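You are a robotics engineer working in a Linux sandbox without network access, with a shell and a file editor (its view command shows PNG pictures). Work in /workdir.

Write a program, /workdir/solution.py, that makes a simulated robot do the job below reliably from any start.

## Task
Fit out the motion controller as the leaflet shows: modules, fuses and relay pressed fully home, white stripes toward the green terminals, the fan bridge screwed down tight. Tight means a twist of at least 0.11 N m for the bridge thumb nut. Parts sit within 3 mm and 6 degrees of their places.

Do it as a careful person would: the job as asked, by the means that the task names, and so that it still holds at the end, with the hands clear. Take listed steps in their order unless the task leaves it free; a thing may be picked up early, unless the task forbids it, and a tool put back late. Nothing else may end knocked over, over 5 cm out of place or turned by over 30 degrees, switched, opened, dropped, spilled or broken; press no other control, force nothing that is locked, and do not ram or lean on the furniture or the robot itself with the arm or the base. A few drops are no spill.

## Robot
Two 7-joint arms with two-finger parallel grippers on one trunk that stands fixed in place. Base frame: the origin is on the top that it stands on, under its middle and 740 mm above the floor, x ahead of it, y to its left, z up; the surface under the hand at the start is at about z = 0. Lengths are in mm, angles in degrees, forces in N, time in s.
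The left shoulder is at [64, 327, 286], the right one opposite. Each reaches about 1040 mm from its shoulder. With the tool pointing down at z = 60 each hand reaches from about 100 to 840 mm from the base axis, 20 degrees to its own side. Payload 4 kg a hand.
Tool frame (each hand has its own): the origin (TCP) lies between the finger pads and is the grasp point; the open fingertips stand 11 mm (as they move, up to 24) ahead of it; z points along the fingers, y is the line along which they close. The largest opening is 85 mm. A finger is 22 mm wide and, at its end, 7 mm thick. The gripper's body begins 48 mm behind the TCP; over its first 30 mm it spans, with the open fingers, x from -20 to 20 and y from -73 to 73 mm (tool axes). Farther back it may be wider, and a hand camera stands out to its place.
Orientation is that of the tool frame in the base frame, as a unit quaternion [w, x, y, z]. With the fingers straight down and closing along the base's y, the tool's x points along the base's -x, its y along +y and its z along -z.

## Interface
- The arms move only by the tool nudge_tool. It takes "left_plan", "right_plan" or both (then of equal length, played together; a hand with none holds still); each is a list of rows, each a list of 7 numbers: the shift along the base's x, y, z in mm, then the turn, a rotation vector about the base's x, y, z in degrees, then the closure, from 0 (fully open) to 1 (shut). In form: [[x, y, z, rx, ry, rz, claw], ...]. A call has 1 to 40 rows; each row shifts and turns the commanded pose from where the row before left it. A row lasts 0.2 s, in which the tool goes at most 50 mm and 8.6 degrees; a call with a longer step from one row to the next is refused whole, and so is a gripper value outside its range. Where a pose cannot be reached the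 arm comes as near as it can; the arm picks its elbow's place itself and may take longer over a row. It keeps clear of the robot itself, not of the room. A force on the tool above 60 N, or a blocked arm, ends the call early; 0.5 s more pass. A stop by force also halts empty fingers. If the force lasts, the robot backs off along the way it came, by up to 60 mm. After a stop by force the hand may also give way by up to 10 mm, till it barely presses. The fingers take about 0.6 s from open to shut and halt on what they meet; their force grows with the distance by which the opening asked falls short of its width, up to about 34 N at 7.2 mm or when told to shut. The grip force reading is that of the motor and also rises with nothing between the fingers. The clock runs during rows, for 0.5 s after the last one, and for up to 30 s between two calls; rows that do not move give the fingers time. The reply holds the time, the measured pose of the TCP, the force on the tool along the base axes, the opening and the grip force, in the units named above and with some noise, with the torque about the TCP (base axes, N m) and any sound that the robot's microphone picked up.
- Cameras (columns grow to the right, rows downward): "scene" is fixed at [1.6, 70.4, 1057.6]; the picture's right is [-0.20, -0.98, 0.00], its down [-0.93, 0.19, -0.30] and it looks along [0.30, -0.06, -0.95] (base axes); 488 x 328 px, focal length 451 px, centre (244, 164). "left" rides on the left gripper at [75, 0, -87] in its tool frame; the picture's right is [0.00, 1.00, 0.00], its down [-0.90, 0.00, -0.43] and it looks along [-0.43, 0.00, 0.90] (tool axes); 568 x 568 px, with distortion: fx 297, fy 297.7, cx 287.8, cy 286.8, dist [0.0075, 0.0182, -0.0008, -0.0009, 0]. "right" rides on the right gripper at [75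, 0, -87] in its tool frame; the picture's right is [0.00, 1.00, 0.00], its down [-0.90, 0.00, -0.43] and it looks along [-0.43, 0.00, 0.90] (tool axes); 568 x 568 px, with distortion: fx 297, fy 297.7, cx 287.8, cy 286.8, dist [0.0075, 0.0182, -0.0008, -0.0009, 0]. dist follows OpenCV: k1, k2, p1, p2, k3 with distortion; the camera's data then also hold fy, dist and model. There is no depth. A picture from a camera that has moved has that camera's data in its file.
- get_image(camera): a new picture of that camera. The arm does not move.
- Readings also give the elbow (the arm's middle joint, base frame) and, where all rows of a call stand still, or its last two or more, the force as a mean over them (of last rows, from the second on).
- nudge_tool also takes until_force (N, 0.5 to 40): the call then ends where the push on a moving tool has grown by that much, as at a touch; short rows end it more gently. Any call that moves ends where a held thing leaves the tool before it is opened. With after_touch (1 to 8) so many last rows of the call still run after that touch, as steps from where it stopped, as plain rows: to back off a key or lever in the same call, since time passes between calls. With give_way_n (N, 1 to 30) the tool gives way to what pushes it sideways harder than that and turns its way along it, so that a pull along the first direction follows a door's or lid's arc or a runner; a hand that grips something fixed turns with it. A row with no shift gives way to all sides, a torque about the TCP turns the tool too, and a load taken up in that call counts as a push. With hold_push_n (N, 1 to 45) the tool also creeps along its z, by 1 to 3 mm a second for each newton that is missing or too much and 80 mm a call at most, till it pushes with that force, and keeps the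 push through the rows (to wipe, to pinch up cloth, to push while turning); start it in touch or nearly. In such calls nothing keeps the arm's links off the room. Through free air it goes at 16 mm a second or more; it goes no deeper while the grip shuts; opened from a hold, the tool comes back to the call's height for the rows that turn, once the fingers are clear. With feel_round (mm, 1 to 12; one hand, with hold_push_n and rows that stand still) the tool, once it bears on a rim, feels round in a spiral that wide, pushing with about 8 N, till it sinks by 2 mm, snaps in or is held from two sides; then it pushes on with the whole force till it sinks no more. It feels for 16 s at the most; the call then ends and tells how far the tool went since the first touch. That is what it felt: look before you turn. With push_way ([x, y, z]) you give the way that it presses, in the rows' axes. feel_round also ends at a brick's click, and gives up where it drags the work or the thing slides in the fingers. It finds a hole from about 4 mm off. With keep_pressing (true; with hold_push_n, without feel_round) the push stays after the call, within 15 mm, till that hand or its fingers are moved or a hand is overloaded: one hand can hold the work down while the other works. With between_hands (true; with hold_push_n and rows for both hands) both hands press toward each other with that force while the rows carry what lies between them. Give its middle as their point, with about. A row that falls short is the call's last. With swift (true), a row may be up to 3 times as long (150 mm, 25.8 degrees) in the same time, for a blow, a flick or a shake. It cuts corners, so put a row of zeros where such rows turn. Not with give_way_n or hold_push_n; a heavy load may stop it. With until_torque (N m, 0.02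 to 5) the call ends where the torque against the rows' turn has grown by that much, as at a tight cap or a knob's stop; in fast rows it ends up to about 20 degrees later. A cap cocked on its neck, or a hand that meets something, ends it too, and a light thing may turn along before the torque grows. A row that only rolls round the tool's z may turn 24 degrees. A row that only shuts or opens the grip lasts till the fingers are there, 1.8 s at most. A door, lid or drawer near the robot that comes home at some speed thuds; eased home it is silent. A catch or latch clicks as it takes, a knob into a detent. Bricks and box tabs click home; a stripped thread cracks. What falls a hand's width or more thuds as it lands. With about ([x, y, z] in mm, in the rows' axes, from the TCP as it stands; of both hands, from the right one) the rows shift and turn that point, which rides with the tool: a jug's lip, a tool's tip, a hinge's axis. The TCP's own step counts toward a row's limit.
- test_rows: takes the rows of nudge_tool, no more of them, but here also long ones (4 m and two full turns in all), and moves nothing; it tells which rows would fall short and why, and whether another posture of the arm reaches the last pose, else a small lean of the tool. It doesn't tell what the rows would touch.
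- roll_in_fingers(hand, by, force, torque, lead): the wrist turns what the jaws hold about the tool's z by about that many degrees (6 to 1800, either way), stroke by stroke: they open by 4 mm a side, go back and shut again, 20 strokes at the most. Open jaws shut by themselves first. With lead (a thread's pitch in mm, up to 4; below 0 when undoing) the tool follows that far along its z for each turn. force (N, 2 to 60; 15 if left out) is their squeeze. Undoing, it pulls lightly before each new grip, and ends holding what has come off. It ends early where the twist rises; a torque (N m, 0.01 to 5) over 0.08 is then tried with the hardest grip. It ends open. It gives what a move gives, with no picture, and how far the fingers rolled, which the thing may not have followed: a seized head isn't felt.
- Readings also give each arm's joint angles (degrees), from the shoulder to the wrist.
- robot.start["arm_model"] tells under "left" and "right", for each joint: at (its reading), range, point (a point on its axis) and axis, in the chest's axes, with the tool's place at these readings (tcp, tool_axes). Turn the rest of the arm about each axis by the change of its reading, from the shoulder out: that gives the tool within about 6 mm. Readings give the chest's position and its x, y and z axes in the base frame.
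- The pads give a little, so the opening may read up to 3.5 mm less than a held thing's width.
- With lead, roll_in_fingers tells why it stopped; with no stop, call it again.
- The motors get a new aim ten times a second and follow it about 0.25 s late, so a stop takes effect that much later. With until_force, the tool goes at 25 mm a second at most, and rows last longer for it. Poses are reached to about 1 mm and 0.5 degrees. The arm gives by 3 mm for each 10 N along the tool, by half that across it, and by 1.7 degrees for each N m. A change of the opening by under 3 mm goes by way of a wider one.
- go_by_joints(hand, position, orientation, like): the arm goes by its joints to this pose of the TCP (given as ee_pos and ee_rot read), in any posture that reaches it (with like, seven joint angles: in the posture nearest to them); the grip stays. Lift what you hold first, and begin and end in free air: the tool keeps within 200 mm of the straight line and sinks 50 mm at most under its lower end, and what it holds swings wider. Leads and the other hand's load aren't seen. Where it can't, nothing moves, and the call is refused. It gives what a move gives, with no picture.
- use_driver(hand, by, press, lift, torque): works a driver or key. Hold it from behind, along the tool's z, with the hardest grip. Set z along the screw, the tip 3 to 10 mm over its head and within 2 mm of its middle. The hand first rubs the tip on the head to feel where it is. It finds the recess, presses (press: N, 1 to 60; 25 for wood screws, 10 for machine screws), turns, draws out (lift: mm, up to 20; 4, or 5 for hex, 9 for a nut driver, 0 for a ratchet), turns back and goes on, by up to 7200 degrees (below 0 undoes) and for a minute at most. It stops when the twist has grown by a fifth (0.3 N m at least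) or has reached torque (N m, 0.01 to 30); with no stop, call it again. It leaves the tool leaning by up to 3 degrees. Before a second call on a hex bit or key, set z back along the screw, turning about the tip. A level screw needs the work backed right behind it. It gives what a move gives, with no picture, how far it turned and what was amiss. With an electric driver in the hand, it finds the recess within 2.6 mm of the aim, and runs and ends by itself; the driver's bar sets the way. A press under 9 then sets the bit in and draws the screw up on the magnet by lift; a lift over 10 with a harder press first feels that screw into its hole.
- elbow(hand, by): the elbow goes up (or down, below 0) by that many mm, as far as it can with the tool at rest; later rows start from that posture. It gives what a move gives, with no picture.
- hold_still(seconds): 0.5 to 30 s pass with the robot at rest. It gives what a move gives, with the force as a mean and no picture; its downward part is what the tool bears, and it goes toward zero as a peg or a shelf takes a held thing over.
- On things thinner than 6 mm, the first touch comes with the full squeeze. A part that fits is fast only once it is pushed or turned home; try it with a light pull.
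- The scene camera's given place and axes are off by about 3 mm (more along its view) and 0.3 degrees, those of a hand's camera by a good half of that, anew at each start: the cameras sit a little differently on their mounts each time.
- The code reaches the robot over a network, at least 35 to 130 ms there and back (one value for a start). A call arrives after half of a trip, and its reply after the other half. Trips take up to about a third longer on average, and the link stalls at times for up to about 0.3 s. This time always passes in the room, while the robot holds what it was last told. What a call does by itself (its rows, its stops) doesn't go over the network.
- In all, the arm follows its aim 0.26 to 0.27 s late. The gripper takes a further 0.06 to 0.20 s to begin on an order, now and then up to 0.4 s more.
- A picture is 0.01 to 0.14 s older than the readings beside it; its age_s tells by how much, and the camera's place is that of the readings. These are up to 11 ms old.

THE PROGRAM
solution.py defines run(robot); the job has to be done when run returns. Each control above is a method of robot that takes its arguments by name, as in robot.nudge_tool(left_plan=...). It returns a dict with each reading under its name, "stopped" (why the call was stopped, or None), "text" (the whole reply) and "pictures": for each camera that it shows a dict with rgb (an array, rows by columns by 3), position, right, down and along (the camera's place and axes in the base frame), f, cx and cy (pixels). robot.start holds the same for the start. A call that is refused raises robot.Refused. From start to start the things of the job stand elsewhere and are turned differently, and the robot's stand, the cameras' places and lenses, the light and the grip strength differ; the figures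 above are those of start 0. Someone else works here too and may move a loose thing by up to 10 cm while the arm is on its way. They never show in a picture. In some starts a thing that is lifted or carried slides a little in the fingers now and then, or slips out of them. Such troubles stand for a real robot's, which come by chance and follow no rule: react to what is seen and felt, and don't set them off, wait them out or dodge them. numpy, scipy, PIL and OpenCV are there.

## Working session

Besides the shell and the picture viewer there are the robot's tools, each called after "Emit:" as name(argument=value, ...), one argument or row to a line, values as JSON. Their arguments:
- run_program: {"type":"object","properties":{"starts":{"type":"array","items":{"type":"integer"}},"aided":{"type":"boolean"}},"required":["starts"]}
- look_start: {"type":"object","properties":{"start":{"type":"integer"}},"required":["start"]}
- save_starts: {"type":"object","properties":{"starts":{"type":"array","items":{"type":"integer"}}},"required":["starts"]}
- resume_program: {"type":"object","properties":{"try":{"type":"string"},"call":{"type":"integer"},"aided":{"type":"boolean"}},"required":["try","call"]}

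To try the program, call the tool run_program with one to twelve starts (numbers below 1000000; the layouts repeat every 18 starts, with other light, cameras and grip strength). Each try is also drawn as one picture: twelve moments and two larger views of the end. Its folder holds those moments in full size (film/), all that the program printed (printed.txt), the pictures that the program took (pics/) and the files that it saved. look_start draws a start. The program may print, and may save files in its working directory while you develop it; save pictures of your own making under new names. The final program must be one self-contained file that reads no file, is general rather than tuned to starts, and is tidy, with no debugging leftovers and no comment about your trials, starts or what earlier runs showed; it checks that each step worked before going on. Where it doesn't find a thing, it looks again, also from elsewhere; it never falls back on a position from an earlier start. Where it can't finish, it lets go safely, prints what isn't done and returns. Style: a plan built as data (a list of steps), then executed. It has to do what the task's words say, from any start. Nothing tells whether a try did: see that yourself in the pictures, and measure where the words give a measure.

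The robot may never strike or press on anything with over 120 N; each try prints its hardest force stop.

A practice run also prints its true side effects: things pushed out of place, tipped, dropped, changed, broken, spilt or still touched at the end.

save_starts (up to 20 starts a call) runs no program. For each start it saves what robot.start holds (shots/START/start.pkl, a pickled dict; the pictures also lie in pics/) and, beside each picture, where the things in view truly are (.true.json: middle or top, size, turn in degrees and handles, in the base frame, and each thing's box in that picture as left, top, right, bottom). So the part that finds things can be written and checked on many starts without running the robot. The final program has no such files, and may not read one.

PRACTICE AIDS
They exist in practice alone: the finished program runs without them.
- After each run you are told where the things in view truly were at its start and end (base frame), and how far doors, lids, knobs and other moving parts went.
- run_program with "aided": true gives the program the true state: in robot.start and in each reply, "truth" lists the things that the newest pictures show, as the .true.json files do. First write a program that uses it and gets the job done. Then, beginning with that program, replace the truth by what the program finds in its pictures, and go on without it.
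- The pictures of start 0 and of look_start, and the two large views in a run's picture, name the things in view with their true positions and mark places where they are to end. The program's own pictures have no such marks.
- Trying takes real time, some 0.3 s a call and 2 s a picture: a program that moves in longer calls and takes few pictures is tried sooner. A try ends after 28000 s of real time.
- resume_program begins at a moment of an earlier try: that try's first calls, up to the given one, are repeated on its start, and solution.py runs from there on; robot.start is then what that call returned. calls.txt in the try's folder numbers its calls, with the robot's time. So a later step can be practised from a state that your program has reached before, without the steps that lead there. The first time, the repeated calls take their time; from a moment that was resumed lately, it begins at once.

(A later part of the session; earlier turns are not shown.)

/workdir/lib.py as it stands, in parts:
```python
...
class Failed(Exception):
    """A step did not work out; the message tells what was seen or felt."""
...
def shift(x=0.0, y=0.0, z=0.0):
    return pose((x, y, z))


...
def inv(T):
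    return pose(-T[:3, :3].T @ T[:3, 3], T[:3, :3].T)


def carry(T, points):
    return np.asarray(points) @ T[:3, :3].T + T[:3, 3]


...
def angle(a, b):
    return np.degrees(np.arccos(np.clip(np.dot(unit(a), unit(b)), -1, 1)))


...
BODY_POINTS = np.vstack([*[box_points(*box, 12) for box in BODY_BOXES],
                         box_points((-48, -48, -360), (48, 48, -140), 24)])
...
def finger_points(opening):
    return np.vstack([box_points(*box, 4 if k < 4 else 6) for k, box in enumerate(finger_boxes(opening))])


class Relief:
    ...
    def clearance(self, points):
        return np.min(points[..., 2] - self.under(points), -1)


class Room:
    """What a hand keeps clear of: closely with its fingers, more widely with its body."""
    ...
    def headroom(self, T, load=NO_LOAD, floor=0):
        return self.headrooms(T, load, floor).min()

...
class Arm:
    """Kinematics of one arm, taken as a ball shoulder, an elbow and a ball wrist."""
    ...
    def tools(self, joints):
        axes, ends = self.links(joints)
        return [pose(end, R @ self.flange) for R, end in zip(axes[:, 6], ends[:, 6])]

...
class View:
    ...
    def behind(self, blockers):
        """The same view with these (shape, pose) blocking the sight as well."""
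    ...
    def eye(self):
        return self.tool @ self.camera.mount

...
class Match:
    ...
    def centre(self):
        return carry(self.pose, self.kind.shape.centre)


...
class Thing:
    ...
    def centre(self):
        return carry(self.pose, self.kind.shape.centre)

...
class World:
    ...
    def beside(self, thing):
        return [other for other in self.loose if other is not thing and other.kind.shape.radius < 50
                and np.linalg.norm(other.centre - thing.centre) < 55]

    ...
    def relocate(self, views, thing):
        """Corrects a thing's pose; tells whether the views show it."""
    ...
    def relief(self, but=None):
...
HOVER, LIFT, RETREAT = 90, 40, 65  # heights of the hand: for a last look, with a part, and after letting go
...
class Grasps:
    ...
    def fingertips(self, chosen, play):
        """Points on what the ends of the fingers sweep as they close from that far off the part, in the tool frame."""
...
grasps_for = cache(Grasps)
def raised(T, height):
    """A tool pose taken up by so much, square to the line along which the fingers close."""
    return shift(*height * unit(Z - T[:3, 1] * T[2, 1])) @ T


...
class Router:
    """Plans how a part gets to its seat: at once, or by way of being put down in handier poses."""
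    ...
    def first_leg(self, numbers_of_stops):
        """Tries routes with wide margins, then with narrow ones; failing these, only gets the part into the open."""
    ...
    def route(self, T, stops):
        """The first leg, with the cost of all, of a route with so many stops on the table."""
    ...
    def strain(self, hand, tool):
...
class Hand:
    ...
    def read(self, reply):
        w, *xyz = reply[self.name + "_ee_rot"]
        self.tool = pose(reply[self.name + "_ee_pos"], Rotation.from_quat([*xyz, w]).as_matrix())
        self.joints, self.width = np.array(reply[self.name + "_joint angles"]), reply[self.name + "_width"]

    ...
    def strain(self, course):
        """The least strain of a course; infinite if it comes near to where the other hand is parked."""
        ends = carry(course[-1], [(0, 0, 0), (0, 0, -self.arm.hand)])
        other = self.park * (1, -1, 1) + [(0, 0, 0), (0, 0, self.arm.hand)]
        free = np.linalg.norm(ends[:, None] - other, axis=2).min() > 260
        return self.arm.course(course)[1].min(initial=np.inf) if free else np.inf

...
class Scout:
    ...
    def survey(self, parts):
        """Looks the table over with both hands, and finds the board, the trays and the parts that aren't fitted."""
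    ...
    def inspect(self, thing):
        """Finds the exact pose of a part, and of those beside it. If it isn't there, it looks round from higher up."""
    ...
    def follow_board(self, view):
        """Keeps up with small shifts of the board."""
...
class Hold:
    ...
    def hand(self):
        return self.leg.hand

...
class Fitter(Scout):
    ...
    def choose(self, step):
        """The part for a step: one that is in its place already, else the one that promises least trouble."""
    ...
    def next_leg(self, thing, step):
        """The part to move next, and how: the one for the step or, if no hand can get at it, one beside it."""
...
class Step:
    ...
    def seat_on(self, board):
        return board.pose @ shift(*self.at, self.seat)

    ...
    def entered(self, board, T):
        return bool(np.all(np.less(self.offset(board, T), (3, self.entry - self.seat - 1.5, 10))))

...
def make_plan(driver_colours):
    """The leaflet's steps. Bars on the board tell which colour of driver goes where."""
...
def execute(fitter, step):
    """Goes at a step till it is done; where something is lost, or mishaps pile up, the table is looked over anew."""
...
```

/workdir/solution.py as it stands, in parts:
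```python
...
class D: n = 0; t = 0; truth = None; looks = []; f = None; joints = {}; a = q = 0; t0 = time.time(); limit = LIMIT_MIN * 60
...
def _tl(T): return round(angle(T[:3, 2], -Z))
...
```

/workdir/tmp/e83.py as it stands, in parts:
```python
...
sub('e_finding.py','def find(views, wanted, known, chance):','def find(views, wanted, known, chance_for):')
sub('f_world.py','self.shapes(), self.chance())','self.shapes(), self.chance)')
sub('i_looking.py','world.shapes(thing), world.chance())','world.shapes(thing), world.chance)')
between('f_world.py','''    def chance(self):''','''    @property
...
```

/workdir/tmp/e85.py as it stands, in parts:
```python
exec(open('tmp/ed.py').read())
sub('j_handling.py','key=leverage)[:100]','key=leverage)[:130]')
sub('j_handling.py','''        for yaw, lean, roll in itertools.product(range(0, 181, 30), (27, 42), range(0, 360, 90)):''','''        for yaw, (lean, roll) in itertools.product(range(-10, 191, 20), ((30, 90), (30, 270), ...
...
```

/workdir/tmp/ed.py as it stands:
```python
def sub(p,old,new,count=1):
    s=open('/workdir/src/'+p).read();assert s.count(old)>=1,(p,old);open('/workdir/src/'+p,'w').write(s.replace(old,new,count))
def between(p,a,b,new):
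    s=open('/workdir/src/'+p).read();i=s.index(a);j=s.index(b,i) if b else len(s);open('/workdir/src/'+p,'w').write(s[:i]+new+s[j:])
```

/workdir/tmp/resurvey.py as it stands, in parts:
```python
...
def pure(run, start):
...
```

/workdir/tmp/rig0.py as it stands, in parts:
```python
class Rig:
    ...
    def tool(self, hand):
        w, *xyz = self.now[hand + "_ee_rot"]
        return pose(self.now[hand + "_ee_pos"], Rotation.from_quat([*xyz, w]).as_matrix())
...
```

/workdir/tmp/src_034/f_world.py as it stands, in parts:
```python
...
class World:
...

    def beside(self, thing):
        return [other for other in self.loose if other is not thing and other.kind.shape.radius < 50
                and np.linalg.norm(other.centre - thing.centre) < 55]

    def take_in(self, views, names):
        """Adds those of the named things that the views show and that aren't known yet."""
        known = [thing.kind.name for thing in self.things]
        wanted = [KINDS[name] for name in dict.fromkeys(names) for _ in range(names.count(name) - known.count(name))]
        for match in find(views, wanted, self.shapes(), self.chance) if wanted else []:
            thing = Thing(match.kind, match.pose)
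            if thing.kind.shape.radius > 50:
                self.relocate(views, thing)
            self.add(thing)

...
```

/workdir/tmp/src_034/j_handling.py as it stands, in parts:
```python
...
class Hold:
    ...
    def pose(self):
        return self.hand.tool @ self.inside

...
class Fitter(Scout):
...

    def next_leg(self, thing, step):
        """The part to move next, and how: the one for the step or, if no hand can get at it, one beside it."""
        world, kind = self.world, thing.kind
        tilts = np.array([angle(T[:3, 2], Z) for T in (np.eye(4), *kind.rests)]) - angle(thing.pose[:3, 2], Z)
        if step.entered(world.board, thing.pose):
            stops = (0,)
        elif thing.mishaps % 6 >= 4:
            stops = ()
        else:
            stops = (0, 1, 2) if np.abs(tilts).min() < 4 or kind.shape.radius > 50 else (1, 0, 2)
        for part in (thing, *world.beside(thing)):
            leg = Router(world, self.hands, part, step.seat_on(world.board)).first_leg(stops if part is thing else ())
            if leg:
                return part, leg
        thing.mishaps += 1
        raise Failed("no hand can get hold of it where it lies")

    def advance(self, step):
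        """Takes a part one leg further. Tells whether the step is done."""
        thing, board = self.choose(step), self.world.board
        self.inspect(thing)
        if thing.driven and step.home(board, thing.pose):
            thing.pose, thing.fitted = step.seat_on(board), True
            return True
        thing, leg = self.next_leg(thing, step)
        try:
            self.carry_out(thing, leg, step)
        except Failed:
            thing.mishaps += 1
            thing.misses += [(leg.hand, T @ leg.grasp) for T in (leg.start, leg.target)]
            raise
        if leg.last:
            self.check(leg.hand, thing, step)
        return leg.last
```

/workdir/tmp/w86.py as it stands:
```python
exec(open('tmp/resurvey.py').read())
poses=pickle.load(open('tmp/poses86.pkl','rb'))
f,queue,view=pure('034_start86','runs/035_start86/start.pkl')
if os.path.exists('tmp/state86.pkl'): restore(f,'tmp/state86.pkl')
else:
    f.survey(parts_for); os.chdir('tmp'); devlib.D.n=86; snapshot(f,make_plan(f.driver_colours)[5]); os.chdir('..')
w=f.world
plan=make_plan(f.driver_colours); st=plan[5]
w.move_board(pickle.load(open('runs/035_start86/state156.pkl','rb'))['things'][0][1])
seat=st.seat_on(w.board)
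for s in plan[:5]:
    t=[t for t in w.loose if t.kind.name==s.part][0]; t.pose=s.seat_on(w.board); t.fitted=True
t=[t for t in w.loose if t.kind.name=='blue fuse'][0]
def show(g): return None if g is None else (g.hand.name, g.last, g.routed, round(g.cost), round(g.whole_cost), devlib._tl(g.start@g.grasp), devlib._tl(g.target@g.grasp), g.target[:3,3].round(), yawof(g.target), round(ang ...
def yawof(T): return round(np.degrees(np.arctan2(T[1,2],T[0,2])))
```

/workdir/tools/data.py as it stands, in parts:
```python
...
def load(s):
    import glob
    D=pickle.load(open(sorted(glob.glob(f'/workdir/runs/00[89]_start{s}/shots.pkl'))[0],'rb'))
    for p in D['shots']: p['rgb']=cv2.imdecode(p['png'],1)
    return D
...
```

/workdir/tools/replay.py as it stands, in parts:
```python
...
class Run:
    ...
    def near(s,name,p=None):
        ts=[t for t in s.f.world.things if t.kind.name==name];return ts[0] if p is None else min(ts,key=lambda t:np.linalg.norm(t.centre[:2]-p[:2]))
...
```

View /workdir/tmp/m.png

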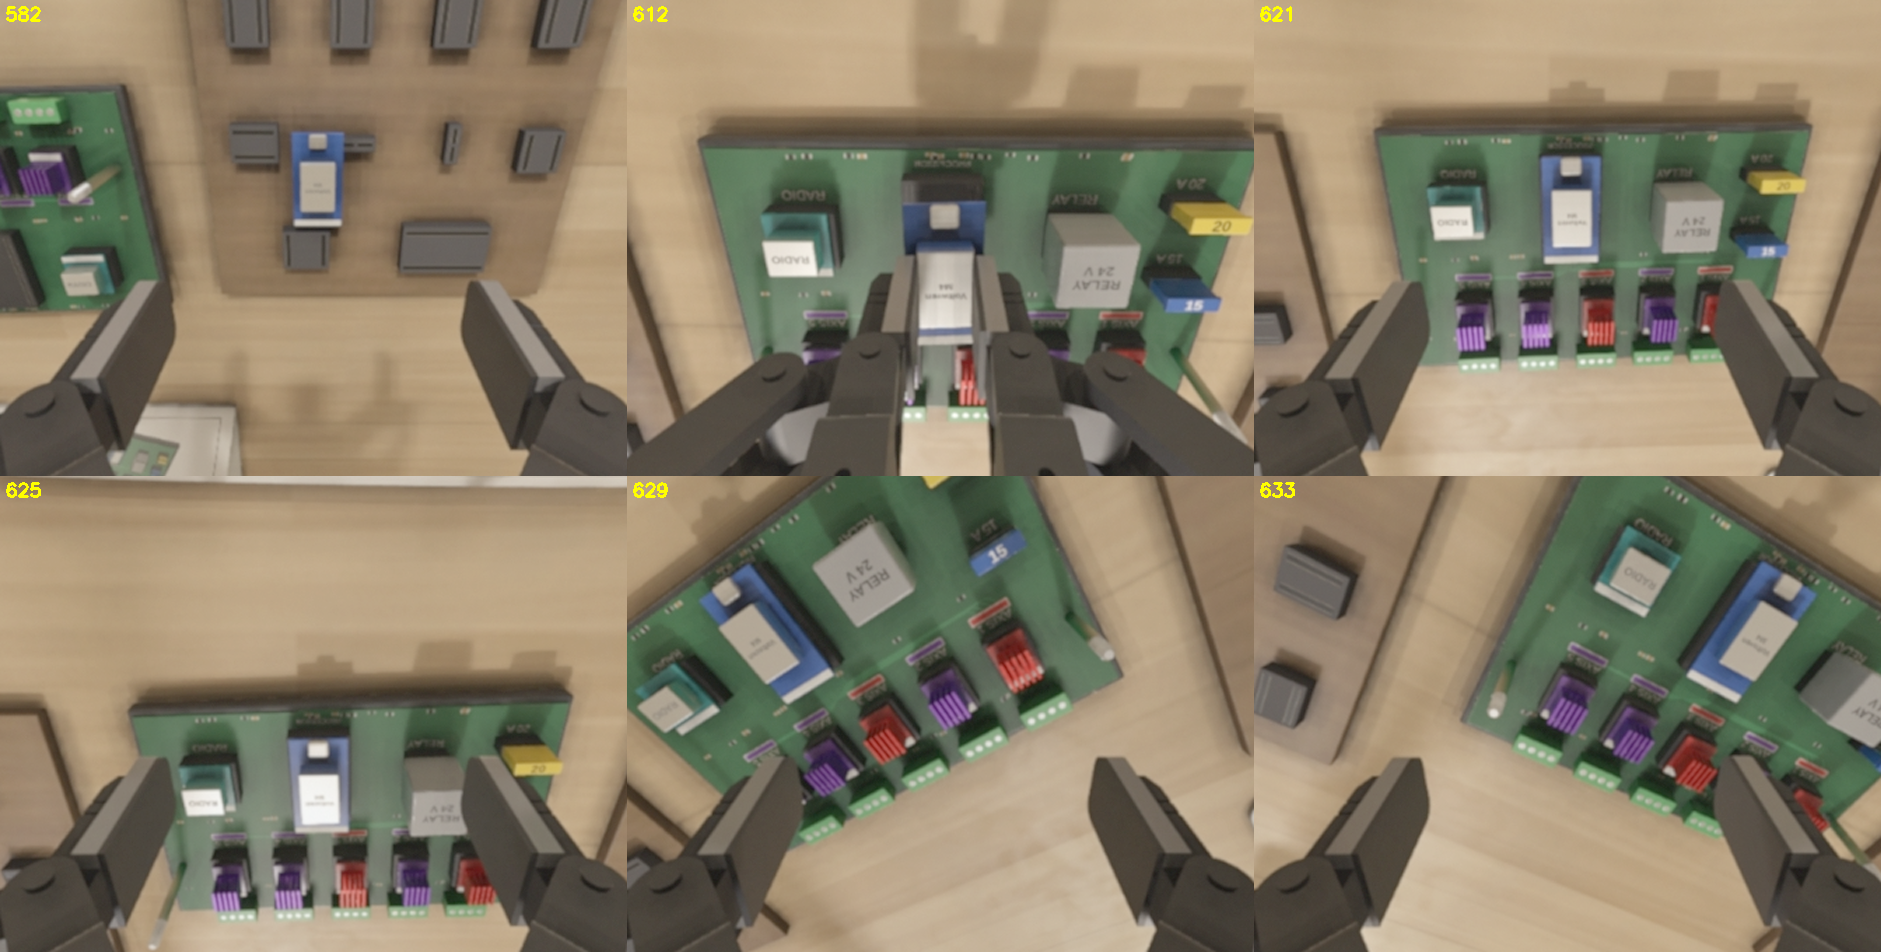

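```bash
cd /workdir; diff runs/034_start86/solution.py lib.py && echo same; cat > tmp/t86g.py <<'E'
exec(open('tmp/resurvey.py').read())
devlib.D.f=sys.stdout
f,queue,view=pure('034_start86','runs/035_start86/start.pkl')
f.survey(parts_for); w=f.world
plan=make_plan(f.driver_colours)
def nxt():
    p=queue.pop(0); v=view(p); print('   ',os.path.basename(p),v.tool[:3,3].round(),devlib._tl(v.tool), 'headroom',round(Room(w.relief()).headroom(v.tool))); return v
for st in plan[:6]:
    t=f.choose(st); vs=[nxt() for _ in range(3)]; w.relocate(vs,t)
    for o in w.beside(t): w.relocate(vs,o)
    th,leg=f.next_leg(t,st); nxt()
    if st is plan[5]: break
    v=nxt(); f.follow_board(v.behind([(t.kind.shape,v.tool@inv(leg.grasp))]))
    t.pose=st.seat_on(w.board); v=nxt(); f.follow_board(v.behind([(t.kind.shape,t.pose)])); t.pose=st.seat_on(w.board); t.fitted=True
E
OMP_NUM_THREADS=1 python3 tmp/t86g.py | cut -c1-200
```

```text
same
   0      0 locate fan bridge q1.6 a0.79 [ 242.21 -457.72   17.24] T15 yaw139 2s
   0      0 locate fan bridge q1.8 a0.88 [ 241.69 -458.18   12.65] T14 yaw139 2s
   0      0 survey 41s ['red', 'purple', 'red', 'purple', 'purple'] [('controller', [338.0, -149.0]), ('module tray', [339.0, 91.0]), ('fan bridge', [242.0, -458.0]), ('fan tray', [355.0, -374.0]), ('
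    111_left.png [229.  63.  83.] 0 headroom 51
    115_left.png [322. 128.  88.] 0 headroom 47
    120_left.png [273. 143.  83.] 0 headroom 42
   0      0 locate red driver q2.1 a0.82 [249.51 102.78  19.05] T0 yaw-168 3s
   0      0 leg right last c17+3 tilts 0,0 w8-15 o20.9 grasp [-0.    0.   36.21] 0s
    124_left.png [250. 104. 134.] 0 headroom 79
    137_left.png [366. -85.  68.] 0 headroom 23
   0      0 board [ 1.46 -0.2   0.07] a0.66
    144_left.png [367. -84. 107.] 0 headroom 47
   0      0 board [-0.36  0.54 -0.09] a0.91
    149_left.png [ 469. -137.   77.] 0 headroom 49
    153_left.png [ 413. -231.   82.] 0 headroom 36
    158_left.png [ 424. -184.   77.] 0 headroom 41
   0      0 locate purple driver q-0.8 a0.64 NONE near [ 468.79 -182.65   12.62] T9 yaw-32 1s
   0      0 leg right to [ 399. -594.    0.] c31+2 tilts 8,10 w8-15 o23.1 grasp [ 0.    4.65 37.43] 4s
    162_left.png [ 379. -236.  162.] 0 headroom 79
    166_left.png [413. -21. 173.] 0 headroom 122
   0      0 board [ 0.55 -0.19 -0.03] a0.95
    171_left.png [ 510. -206.  189.] 20 headroom 125
   0      0 board [-0.42 -1.15 -0.03] a0.97
    175_left.png [ 428. -185.   81.] 0 headroom 57
    179_left.png [396. -68.  81.] 0 headroom 32
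    184_left.png [ 376. -117.   96.] 0 headroom 27
   0      0 locate red driver q-0.8 a0.97 NONE near [178.09 159.77  11.29] T1 yaw-106 0s
   0      0 leg right last c25+8 tilts 1,0 w8-15 o20.1 grasp [-0.   -0.   36.24] 0s
    188_left.png [ 454. -117.  126.] 0 headroom 94
    200_left.png [ 367. -117.   68.] 0 headroom -1
   0      0 board [-0.19  1.45  0.07] a0.73
    208_left.png [ 367. -117.  105.] 1 headroom 36
   0      0 board [-0.31  0.25  0.21] a0.85
    212_left.png [253. 146.  82.] 0 headroom 42
    216_left.png [249. 137.  82.] 0 headroom 49
    222_left.png [164.  86.  83.] 0 headroom 58
   0      0 locate purple driver q2.1 a0.93 [350.91  45.83  19.05] T0 yaw25 1s
   0      0 leg right last c12+3 tilts 0,0 w8-15 o20.1 grasp [-0.   -0.   36.24] 0s
    231_right.png [179. 160. 126.] 0 headroom 102
    243_right.png [ 364. -150.   68.] 0 headroom 8
   0      0 board [-1.23 -0.8   0.02] a0.80
    250_right.png [ 365. -148.  109.] 0 headroom 49
   0      0 board [-0.15  0.07 -0.05] a0.89
    254_right.png [326.  82.  85.] 0 headroom 44
    258_right.png [418.  19.  90.] 0 headroom 39
    263_right.png [292.  -4.  90.] 0 headroom 35
   0      0 locate purple driver q2.1 a0.89 NONE near [247.77 222.61  11.7 ] T4 yaw-115 0s
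   0      0 leg right to [282. 294.   0.] c39+0 tilts 10,10 w8-15 o23.1 grasp [ 0.    4.65 37.43] 4s
    267_right.png [349.  45. 136.] 0 headroom 95
    279_right.png [ 363. -180.   68.] 0 headroom 7
   0      0 board [-0.16 -0.36  0.02] a0.84
    286_right.png [ 363. -181.  110.] 0 headroom 41
   0      0 board [-0.22  0.45  0.05] a0.95
    291_right.png [293. 222.  78.] 0 headroom 51
    295_right.png [304. 270.  83.] 0 headroom 59
    299_right.png [273. 152.  82.] 0 headroom 42
   0      0 locate blue fuse q2.1 a0.95 NONE near [197.85 -44.6    5.89] T82 yaw-101 0s
   0      0 leg right to [273.22 299.07   2.03] c92+1 tilts 8,7 w15-22 o27.1 grasp [ -0.   -23.4   11.23] 3s
    303_right.png [247. 223. 127.] 0 headroom 102
```

```bash
cd /workdir; python3 - <<'E'
s=open('tmp/t86g.py').read()
s=s.replace("vs=[nxt() for _ in range(3)]; w.relocate(vs,t)\n    for o in w.beside(t): w.relocate(vs,o)","f.views_of=lambda *a:[nxt() for _ in range(3)]; f.inspect(t)")
s+="\nfor t in w.things: print(t.kind.name,t.centre.round(),t.fitted,t.mishaps)\n"
open('tmp/t86g.py','w').write(s)
E
OMP_NUM_THREADS=1 python3 tmp/t86g.py | cut -c1-200 | grep -v "^    [12].._"
```

```text
   0      0 locate fan bridge q1.6 a0.79 [ 242.21 -457.72   17.24] T15 yaw139 2s
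   0      0 locate fan bridge q1.8 a0.88 [ 241.69 -458.18   12.65] T14 yaw139 2s
   0      0 survey 43s ['red', 'purple', 'red', 'purple', 'purple'] [('controller', [338.0, -149.0]), ('module tray', [339.0, 91.0]), ('fan bridge', [242.0, -458.0]), ('fan tray', [355.0, -374.0]), ('
   0      0 locate red driver q2.1 a0.82 [249.51 102.78  19.05] T0 yaw-168 2s
   0      0 leg right last c17+3 tilts 0,0 w8-15 o20.9 grasp [-0.    0.   36.21] 0s
   0      0 board [ 1.46 -0.2   0.07] a0.66
   0      0 board [-0.36  0.54 -0.09] a0.91
   0      0 locate purple driver q-0.8 a0.64 NONE near [ 468.79 -182.65   12.62] T9 yaw-32 2s
   0      0 locate purple driver q2.3 a0.81 [ 452.42 -116.17   11.05] T0 yaw-36 1s
   0      0 locate thumb nut q2.0 a0.83 [475.42 -65.48   8.05] T0 yaw177 1s
   0      0 leg left last c12+2 tilts 0,0 w8-15 o20.1 grasp [-0.   -0.   36.24] 0s
   0      0 board [-0.06  0.15  0.06] a0.73
   0      0 board [-0.32  0.22  0.15] a0.84
   0      0 locate red driver q2.2 a0.79 [178.84 160.83  11.05] T0 yaw-93 1s
   0      0 leg right last c25+8 tilts 0,0 w8-15 o20.1 grasp [-0.   -0.   36.24] 0s
   0      0 board [-1.22 -0.8   0.02] a0.80
   0      0 board [-0.15  0.07 -0.06] a0.88
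   0      0 locate purple driver q2.4 a0.86 [349.42  44.39  19.05] T0 yaw25 3s
   0      0 leg right last c12+3 tilts 0,0 w8-15 o20.1 grasp [-0.   -0.   36.24] 0s
   0      0 board [-0.16 -0.35  0.02] a0.84
   0      0 board [-0.22  0.45  0.05] a0.95
   0      0 locate purple driver q2.3 a0.75 [247.72 222.48  11.05] T0 yaw-115 1s
   0      0 leg right last c25+5 tilts 0,0 w8-15 o20.9 grasp [-0.    0.   36.21] 0s
    303_right.png [247. 223. 127.] 0 headroom 80
    315_right.png [ 364. -214.   67.] 1 headroom 23
   0      0 board [ 0.26 -0.25 -0.04] a0.87
    322_right.png [ 364. -213.  110.] 1 headroom 49
   0      0 board [0.1  0.44 0.04] a0.89
    327_right.png [236. -22.  71.] 0 headroom 38
    331_right.png [ 222. -115.   75.] 0 headroom 47
    335_right.png [222.  25.  75.] 0 headroom 51
   0      0 locate blue fuse q2.4 a0.93 [195.96 -44.09   2.53] T87 yaw-87 1s
   0      0 leg right to [273.22 299.07   2.03] c92+3 tilts 7,7 w15-22 o27.1 grasp [ -0.   -23.4   11.23] 3s
    340_right.png [199. -45. 115.] 0 headroom 85
controller [ 337. -149.   11.] False 0
module tray [339.  91.   8.] False 0
fan bridge [ 242. -458.   13.] False 0
fan tray [ 355. -374.   10.] False 0
processor [447. 138.  15.] False 0
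relay [309. -26.  16.] False 0
purple driver [ 365. -181.   25.] True 0
thumb nut [475. -65.   8.] False 0
purple driver [ 365. -117.   25.] True 1
purple driver [ 366. -213.   25.] True 0
thumb nut [ 215. -172.    9.] False 0
spacer [ 473. -512.   15.] False 0
red driver [365. -85.  25.] True 0
spacer [ 230. -269.   15.] False 0
radio [408.  -6.  15.] False 0
yellow fuse [406. 231.   4.] False 0
blue fuse [196. -44.   3.] False 0
red driver [ 365. -149.   25.] True 0
```

View /workdir/runs/034_start86/film.png

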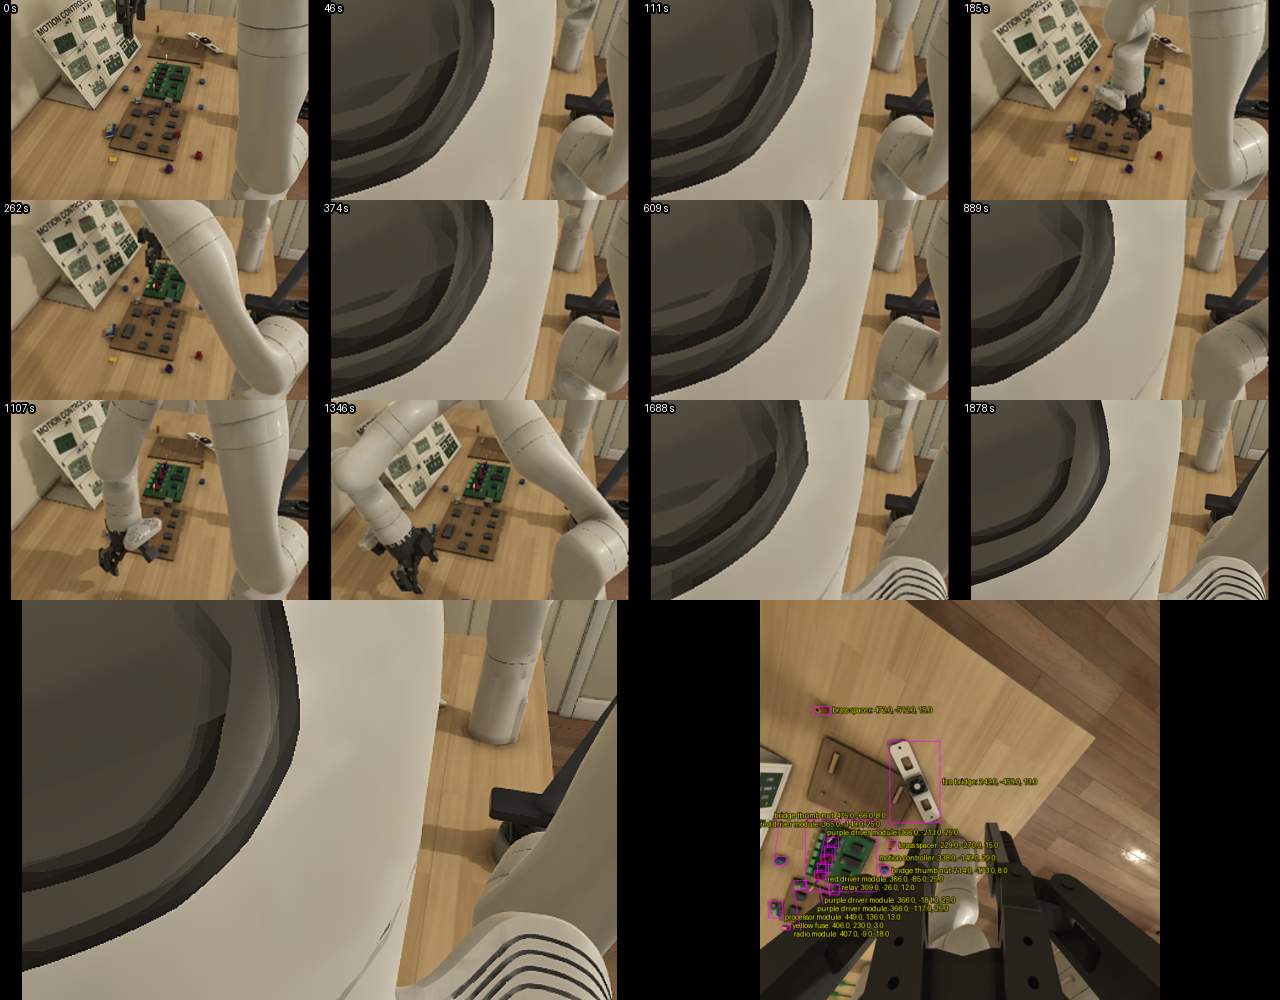

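```bash
cd /workdir; cat > tmp/t86h.py <<'E'
exec(open('tmp/w86.py').read())
t.pose=poses[0]
print([(h.arm.upper,h.arm.fore,h.arm.hand,h.arm.shoulder) for h in f.hands])
ro=Router(w,f.hands,t,seat); ro.room,ro.play=Room(ro.relief,1),2
G=grasps_for(t.kind,False)
for fam in [0,1,2,3,4,5,6,7,8,9,10,11,60,61,62,63,64,65,66,67,68,69,70,71]:
    ch=np.flatnonzero(G.families==fam); tools=seat@G.tools[ch]
    tips=G.fingertips(ch,2)@tools[:,:3,:3].transpose(0,2,1)+tools[:,None,:3,3]; ok=ro.room.tight.clearance(tips)>2
    T=tools[ok][0]
    print(fam,T[:3,2].round(2),T[:3,0].round(1),ok.sum(),'body',ro.room.wide.clearance(carry(T,BODY_POINTS)).round(1),'fing',ro.room.tight.clearance(carry(T,finger_points(23))).round(1),[round(float(h.strain([raised(T,RETREAT),T])),1) for h in f.hands])
E
OMP_NUM_THREADS=1 python3 tmp/t86h.py; python3 - <<'E'
import pickle,glob,sys
sys.path.insert(0,'/workdir'); from lib import *
for d in ('030_start54','031_start54','032_start54','033_start54','035_start86','030_start68'):
    s=pickle.load(open(f'/workdir/runs/{d}/start.pkl','rb'))
    a=Arm(s['arm_model']['right'],s['chest position']); print(d,a.upper.round(1),a.fore.round(1),a.hand.round(1),a.shoulder.round(1))
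E
```

```text
[(np.float64(420.7356237229486), np.float64(314.4020672580564), np.float64(309.50000112738394), array([ 60. , 330. , 285.9])), (np.float64(420.80448516385377), np.float64(314.32600672347996), np.float64(309.5005143991682), array([  60. , -330. ,  285.9]))]
0 [ 0. -0. -1.] [-1. -0. -0.] 81 body 51.8 fing 11.6 [0.0, 0.0]
1 [ 0. -0. -1.] [1. 0. 0.] 81 body 51.8 fing 11.6 [0.0, 0.0]
2 [-0.17 -0.   -0.98] [-1.  -0.   0.2] 73 body 46.7 fing 10.0 [0.1, 0.1]
3 [-0.17 -0.   -0.98] [ 1.   0.  -0.2] 73 body 46.7 fing 10.0 [0.1, 0.1]
4 [-0.34 -0.   -0.94] [-0.9 -0.   0.3] 69 body 17.6 fing 7.1 [0.1, 3.1]
5 [-0.34 -0.   -0.94] [ 0.9  0.  -0.3] 69 body 17.6 fing 7.1 [0.1, 0.1]
6 [-0.5  -0.   -0.87] [-0.9 -0.   0.5] 78 body 16.4 fing 0.4 [0.0, 4.0]
7 [-0.5  -0.   -0.87] [ 0.9  0.  -0.5] 78 body 16.4 fing 0.4 [0.0, 0.1]
8 [-0.64 -0.   -0.77] [-0.8 -0.   0.6] 68 body 13.4 fing -18.0 [0.0, 5.1]
9 [-0.64 -0.   -0.77] [ 0.8  0.  -0.6] 68 body 13.4 fing -18.0 [0.0, 0.0]
10 [-0.77 -0.   -0.64] [-0.6 -0.   0.8] 52 body 1.6 fing -22.3 [16.2, 4.6]
11 [-0.77 -0.   -0.64] [ 0.6  0.  -0.8] 52 body -5.4 fing -22.3 [16.2, 2.4]
60 [ 0.87  0.   -0.5 ] [-0.5 -0.  -0.9] 34 body -961.6 fing 11.0 [inf, inf]
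61 [ 0.87  0.   -0.5 ] [0.5 0.  0.9] 34 body -961.6 fing 11.0 [inf, inf]
62 [ 0.77  0.   -0.64] [-0.6 -0.  -0.8] 52 body -907.4 fing 5.1 [inf, inf]
63 [ 0.77  0.   -0.64] [0.6 0.  0.8] 52 body -907.4 fing 5.1 [inf, inf]
64 [ 0.64  0.   -0.77] [-0.8 -0.  -0.6] 68 body -831.2 fing 3.8 [inf, 40.3]
65 [ 0.64  0.   -0.77] [0.8 0.  0.6] 68 body -831.2 fing 3.8 [inf, 40.3]
66 [ 0.5   0.   -0.87] [-0.9 -0.  -0.5] 78 body 49.8 fing 7.0 [16.7, 13.5]
67 [ 0.5   0.   -0.87] [0.9 0.  0.5] 78 body 49.8 fing 7.0 [16.7, 13.5]
68 [ 0.34  0.   -0.94] [-0.9 -0.  -0.3] 69 body 47.9 fing 7.1 [3.0, 3.3]
69 [ 0.34  0.   -0.94] [0.9 0.  0.3] 69 body 47.9 fing 7.1 [3.0, 3.3]
70 [ 0.17  0.   -0.98] [-1.  -0.  -0.2] 73 body 50.0 fing 10.0 [0.3, 3.2]
71 [ 0.17  0.   -0.98] [1.  0.  0.2] 73 body 50.0 fing 10.0 [0.3, 3.2]
030_start54 420.8 314.4 309.5 [  60. -330.  286.]Traceback (most recent call last):
  File "<stdin>", line 4, in <module>
FileNotFoundError: [Errno 2] No such file or directory: '/workdir/runs/031_start54/start.pkl'
```

```bash
cd /workdir; cat > tmp/t86i.py <<'E'
exec(open('tmp/resurvey.py').read())
old=devlib.judge
def j(e,k,T):
    m=old(e,k,T)
    if k.shape.radius<50 and m.quality>0.2 and np.linalg.norm(m.centre[:2]-(324,-72))<60: print(k.name,m.centre.round(),round(m.quality,2),round(m.area),round(m.score*m.quality))
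    return m
devlib.judge=j
for seed in sys.argv[1:]:
    devlib.RANDOM=np.random.default_rng(int(seed)); print('seed',seed)
    f,queue,view=pure('034_start86','runs/035_start86/start.pkl'); f.survey(parts_for)
E
export JIT=0.5; (OMP_NUM_THREADS=1 python3 tmp/t86i.py 11 12 > tmp/o1.txt 2>&1 &) ; OMP_NUM_THREADS=1 python3 tmp/t86i.py 15 16; sleep 3; cat tmp/o1.txt
```

```text
seed 15
blue fuse [ 358. -116.    9.] 0.43 56 10
relay [310. -27.  16.] 1.64 891 2398
seed 16
relay [309. -25.  14.] 1.54 932 2211
seed 11
relay [306. -28.  15.] 1.39 1008 1954
seed 12
relay [308. -29.  18.] 1.74 836 2542
```

```bash
cd /workdir; awk 'p=="get_image" && $1>250 && $2-t>0.8 {printf "%s:%.1f ", $1, $2-t} {p=$4; t=$2}' runs/034_start86/calls.txt; echo; cat > tmp/t86j.py <<'E'
exec(open('tmp/w86.py').read())
t.pose=poses[2]; t.fetched=True
def tm(name,fn):
    t0=time.process_time(); r=fn(); print(name,round(time.process_time()-t0,1)); return r
ro=tm('init',lambda:Router(w,f.hands,t,seat)); ro.room,ro.play=Room(ro.relief,2),4
tm('fetch',ro.fetch); tm('seat',ro.seat_in_reach)
devlib.STEEPEST=40
for s in (0,1,2): print(show(tm(s,lambda:ro.route(t.pose,s))))
E
OMP_NUM_THREADS=1 python3 tmp/t86j.py
```

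```text
254:0.8 266:1.4 270:1.4 281:1.4 300:30.0 304:1.4 330:30.0 334:1.5 362:32.3 364:1.4 391:30.1 395:1.4 421:30.1 429:1.2 455:30.0 459:1.4 487:30.1 491:1.4 517:30.1 521:1.4 547:30.1 551:1.2 577:30.1 585:1.4 611:30.1 618:1.4 644:30.1 651:1.5 677:30.1 681:1.4 709:30.0 713:1.2 739:34.0 745:1.5 771:1.5 783:1.4 795:30.1 800:1.5 826:30.1 830:1.2 856:34.1 861:1.4 
init 0.1
fetch 0.5
seat 0.9
0 0.0
None
1 5.6
None
2 43.2
None
```

```bash
cd /workdir; cat > tmp/e1.py <<'E'
exec(open('tmp/ed.py').read())
sub('i_looking.py','''            if thing.kind.shape.radius > 50:
                world.relocate(views, thing)''','''            if thing.kind.shape.radius > 50 and not thing.fitted:
                world.relocate(views, thing)''')
sub('f_world.py','''    def beside(self, thing):
        return [other for other in self.loose if other is not thing and other.kind.shape.radius < 50
                and np.linalg.norm(other.centre - thing.centre) < 55]
''','''    def near(self, place, reach, but):
        """The small loose parts round a place, the nearest first."""
        ways = {thing: np.linalg.norm(thing.centre - place) for thing in self.loose if thing.kind.shape.radius < 50}
        return [thing for thing in sorted(ways, key=ways.get) if thing is not but and ways[thing] < reach]

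    def beside(self, thing):
        return self.near(thing.centre, 55, thing)
''')
between('j_handling.py','    def next_leg(self, thing, step):','    def advance(self, step):','''    def leg_for(self, thing, step):
        """How the part is to go on, if at all. One that lies aslant is rather put down first."""
        board, kind = self.world.board, thing.kind
        tilts = np.array([angle(T[:3, 2], Z) for T in (np.eye(4), *kind.rests)]) - angle(thing.pose[:3, 2], Z)
        if step.entered(board, thing.pose):
            stops = (0,)
        elif thing.mishaps % 6 >= 4:
            stops = ()
        else:
            stops = (0, 1, 2) if np.abs(tilts).min() < 4 or kind.shape.radius > 50 else (1, 0, 2)
        return Router(self.world, self.hands, thing, step.seat_on(board)).first_leg(stops)

    def next_leg(self, thing, step):
        """The part to move next, and how: the one for the step, or else one that hinders a hand at it or its seat."""
        world, seat = self.world, step.seat_on(self.world.board)
        leg, by_seat = self.leg_for(thing, step), world.near(seat[:3, 3], 75, thing)
        if by_seat and not (leg and leg.routed):
            for other in by_seat:
                self.inspect(other)
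            leg = self.leg_for(thing, step)
        if leg and (leg.routed or not thing.fetched):
            return thing, leg
        for other in by_seat if leg else world.beside(thing):
            aside = Router(world, self.hands, other, seat).first_leg(())
            if aside:
                return other, aside
        if leg:
            return thing, leg
        thing.mishaps += 1
        raise Failed("no hand can get hold of it where it lies")

''')
E
cat tmp/ed.py; python3 tmp/e1.py; sed -n '/def next_leg/,$p' src/j_handling.py | tail -24; grep -B6 "FAIL in glide" runs/035_start86/log.txt | cut -c1-230; sed -n 126,203p src/h_hands.py
```

```text
def sub(p,old,new,count=1):
    s=open('/workdir/src/'+p).read();assert s.count(old)>=1,(p,old);open('/workdir/src/'+p,'w').write(s.replace(old,new,count))
def between(p,a,b,new):
    s=open('/workdir/src/'+p).read();i=s.index(a);j=s.index(b,i) if b else len(s);open('/workdir/src/'+p,'w').write(s[:i]+new+s[j:])
            if aside:
                return other, aside
        if leg:
            return thing, leg
        thing.mishaps += 1
        raise Failed("no hand can get hold of it where it lies")

    def advance(self, step):
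        """Takes a part one leg further. Tells whether the step is done."""
        thing, board = self.choose(step), self.world.board
        self.inspect(thing)
        if thing.driven and step.home(board, thing.pose):
            thing.pose, thing.fitted = step.seat_on(board), True
            return True
        thing, leg = self.next_leg(thing, step)
        try:
            self.carry_out(thing, leg, step)
        except Failed:
            thing.mishaps += 1
            thing.misses += [(leg.hand, T @ leg.grasp) for T in (leg.start, leg.target)]
            raise
        if leg.last:
            self.check(leg.hand, thing, step)
        return leg.last
 178    297    . nudge r {'until_force': 4} [177.5 160.5  36.4] F [ 0.  -0.3 -0.4] w 20.4  
 179    299    . nudge r  [177.6 160.5  36.5] F [ 0.6  0.6 -0.3] w 11.9  
 180    300    . nudge r {'until_force': 5} [177.3 160.2  45.9] F [ 0.7 -1.  -0.1] w 11.9  
 181    303    . weigh -0.12 -0.13
 182    304    . nudge r  [177.7 158.8  76.4] F [1.  0.1 0.3] w 11.9  
 184    308    . nudge r  [ 366.3 -149.5   89.8] F [ 0.6 -0.3  0. ] w 0.0 ['stopped in row 14 (right hand): the held thing left the tool; the comm'] 
 184    308 FAIL in glide : it slipped out of the fingers
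--
 290    452    . nudge r {'until_force': 4} [ 402.1 -587.2   34.8] F [-0.3  0.4 -0.3] w 20.6  
 291    453    . nudge r  [ 402.3 -587.2   35.9] F [0.8 0.3 0.2] w 12.0  
 292    454    . nudge r {'until_force': 5} [ 402.2 -588.    46.1] F [-0.3  0.3  0.3] w 12.0  
 293    457    . weigh 0.01 -0.02
 294    459    . nudge r  [ 402.6 -586.1   77. ] F [-0.5  0.3  0.1] w 12.0  
 296    462    . nudge r  [ 376.  -294.   100.1] F [ 0.2  0.7 -0.5] w 0.0 ['stopped in row 11 (right hand): the held thing left the tool; the comm'] 
 296    462 FAIL in glide : it slipped out of the fingers
--
 342    514    . nudge r {'until_force': 4} [ 388.5 -449.3   45. ] F [-0.1  0.6 -0.5] w 21.0  
 343    516    . nudge r  [ 388.6 -449.4   45.1] F [ 0.3 -0.4 -0.2] w 12.7  
 344    517    . nudge r {'until_force': 5} [ 388.5 -449.8   54.6] F [-0.6 -0.1  0.8] w 12.7  
 345    520    . weigh 0.14 -0.12
 346    521    . nudge r  [ 387.8 -449.3   85.7] F [-1.   0.1 -0.6] w 12.7  
 348    525    . nudge r  [ 366.1 -148.7   91.4] F [ 0.4 -1.5  0.4] w 0.1 ['stopped in row 12 (right hand): the held thing left the tool; the comm'] 
 348    525 FAIL in glide : it slipped out of the fingers
    def turn_joints(self, T, posture):
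        """Goes to a pose by the joints; tells whether the robot took the order."""
        x, y, z, w = Rotation.from_matrix(T[:3, :3]).as_quat()
        try:
            self.call(self.robot.go_by_joints, T, hand=self.name, position=T[:3, 3].tolist(), orientation=[w, x, y, z],
                      like=posture.tolist())
        except Refused:
            return False
        return True

    def swing(self, course, room, load, posture):
        """Goes to the start of a course by the joints, if that way is clear."""
        lack = 45 - room.headroom(self.aim, load)
        if lack > 3:
            self.move(shift(z=min(lack, 100)) @ self.aim)
        return self.clear_between(self.joints, posture, room, load) and self.turn_joints(course[0], posture)

    def glide(self, course, room, load, long_way):
        """Goes to the start of a course on a straight line, low over what is in between, if all of it is in reach."""
        line = arc(self.aim, course[0], long_way)
        lifts = room.lifts(line, load)
        path = [shift(z=lift) @ T for lift, T in zip(lifts, line)]
        ahead = [path[0], *every(4, path), *course]
        now, worst = (self.arm.follow(self.joints[None], poses)[1].item() for poses in ([], ahead))
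        if lifts.max() > 200 or worst > max(now + 5, BEYOND) or not self.in_reach([path[0], *every(9, path), *course]):
            return False
        self.move(path[0], *every(3, path), course[0])
        if self.claw == 1 and np.all(np.less(gap(self.tool, course[0]), (5, 3))):
            return True
        return self.turn_joints(course[0], self.joints) or np.all(np.less(gap(self.tool, course[0]), (3, 2)))

    def detour(self, courses, room, load):
        """Goes to some posture from which the joints' way to one of the courses is clear."""
        postures = [posture for _, _, posture in self.swings(courses)[:12:2]]
        for spread, posture in itertools.product(np.linspace(0.3, 2, 60), postures):
            via = (self.joints + posture) / 2 + RANDOM.normal(0, spread, 7) * (20, 20, 10, 20, 10, 10, 10)
            T = self.arm.tools(via[None])[0]
            fit = self.arm.follow(via[None], [])[1] < 60 and 50 < room.headroom(T, load) < 300 and self.strain([T]) < 60
            if fit and all(self.clear_between(*ends, room, load) for ends in ((self.joints, via), (via, posture))):
                if self.turn_joints(T, via):
                    return

    def swings(self, courses):
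        """The best (cost, course, posture). A load is rather glided than swung."""
        extra = 200 if self.claw == 1 else 15
        ways = [(cost + strain + 0.15 * np.abs(posture - self.joints).max() + extra, course, posture)
                for cost, course in courses for posture, strain in zip(*self.arm.course(course))]
        return sorted(ways, key=lambda way: way[0])[:40]

    def glides(self, courses):
        """The best (cost, course, long way)."""
        ways = []
        for (cost, course), long_way in itertools.product(courses, (False, True)):
            line = arc(self.aim, course[0], long_way)
            joints, on_the_way = self.arm.follow(self.joints[None], every(6, line))
            strain = max(0.6 * on_the_way.item(), self.arm.follow(joints, course)[1].item())
            ways.append((cost + strain + 0.15 * len(line), course, long_way))
        return sorted(ways, key=lambda way: way[0])[:8]

    def go_at_once(self, courses, room, load):
        """Takes the best way that is open. Returns its course, or None."""
        ways = [(*way, self.swing) for way in self.swings(courses)]
        ways += [(*way, self.glide) for way in self.glides(courses)]
        ways.sort(key=lambda way: way[0])
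        return next((course for _, course, how, go in ways if go(course, room, load, how)), None)

    def travel(self, courses, room, load=NO_LOAD):
        """Goes to the start of the best of the (cost, poses), in a posture that suits all its poses. Returns these."""
        self.parked = False
        for attempt in range(5):
            if attempt % 2:
                self.detour(courses, room, load)
            elif attempt:
                self.go_at_once(upright_at((380, 150 * self.side, 220) + RANDOM.uniform(-40, 40, 3)), room, load)
            course = self.go_at_once(courses, room, load)
            if course:
                return course
        raise Failed("the arm found no way there")
```

```bash
cd /workdir; cat > tmp/e2.py <<'E'
exec(open('tmp/ed.py').read())
sub('j_handling.py','''        thing, leg = self.next_leg(thing, step)
        try:''','''        thing, leg = self.next_leg(thing, step)
        futile = thing.fetched and not leg.routed
        try:''')
sub('j_handling.py','''            raise
        if leg.last:
            self.check''','''            raise
        if futile:
            raise Failed("no way to its place was found from where it lay")
        if leg.last:
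            self.check''')
E
python3 tmp/e2.py; cat > tmp/exp.py <<'E'
relay=[t for t in fitter.world.things if t.kind.name=='relay'][0]
relay.pose=shift(5,-18,6)@relay.pose
print('blue', execute(fitter, plan[5]))
old=Router.route
seat=plan[6].seat_on(fitter.world.board)[:3,3]
Router.route=lambda s,T,n,old=old,relay=relay,seat=seat: None if np.linalg.norm(relay.centre-seat)<75 else old(s,T,n)
print('yellow', execute(fitter, plan[6]))
E
echo "11, [], 0" > tmp/dev.txt; tools/dev.sh; python3 tools/wrap.py
```

```text
(no output)
```

Emit:
run_program(
  starts=[86],
  aided=true,
)

```text
start 86: the program ran to its end; ended at 521 s after 295 calls; force stops 0; side effects: none; picture: runs/036_start86/film.png
truly, at the start (base frame, mm): motion controller middle [338.0, -150.0, 29.0], turned -90.0 degrees; brass spacer middle [229.0, -270.0, 15.0], turned -109.0 degrees; brass spacer middle [472.0, -512.0, 15.0], turned -53.0 degrees; fan bridge middle [242.0, -459.0, 13.0], turned 139.0 degrees; red driver module middle [249.0, 102.0, 19.0], turned -167.0 degrees; purple driver module middle [248.0, 222.0, 11.0], turned -115.0 degrees; red driver module middle [178.0, 160.0, 11.0], turned -93.0 degrees; purple driver module middle [350.0, 44.0, 19.0], turned 25.0 degrees; purple driver module middle [469.0, -185.0, 11.0], turned -38.0 degrees; blue fuse middle [196.0, -45.0, 3.0], turned -87.0 degrees; yellow fuse middle [406.0, 230.0, 3.0], turned 6.0 degrees; relay middle [309.0, -26.0, 12.0], turned -7.0 degrees; processor module middle [449.0, 136.0, 13.0], turned 13.0 degrees; radio module middle [407.0, -9.0, 18.0], turned 27.0 degrees; bridge thumb nut middle [214.0, -173.0, 8.0], turned -44.0 degrees; bridge thumb nut middle [475.0, -66.0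, 8.0], turned -85.0 degrees
truly, at the end (base frame, mm): motion controller middle [338.0, -150.0, 29.0], turned -90.0 degrees; brass spacer middle [229.0, -270.0, 15.0], turned -109.0 degrees; red driver module middle [249.0, 102.0, 19.0], turned -167.0 degrees; purple driver module middle [248.0, 222.0, 11.0], turned -115.0 degrees; red driver module middle [178.0, 160.0, 11.0], turned -93.0 degrees; purple driver module middle [350.0, 44.0, 19.0], turned 25.0 degrees; blue fuse middle [325.0, -71.0, 24.0], turned -90.0 degrees; yellow fuse middle [293.0, -71.0, 24.0], turned -90.0 degrees; processor module middle [449.0, 136.0, 13.0], turned 13.0 degrees; radio module middle [407.0, -9.0, 18.0], turned 27.0 degrees; bridge thumb nut middle [214.0, -173.0, 8.0], turned -44.0 degrees; module board middle [338.0, 90.0, 8.0], turned -90.0 degrees
blue True
yellow True
```

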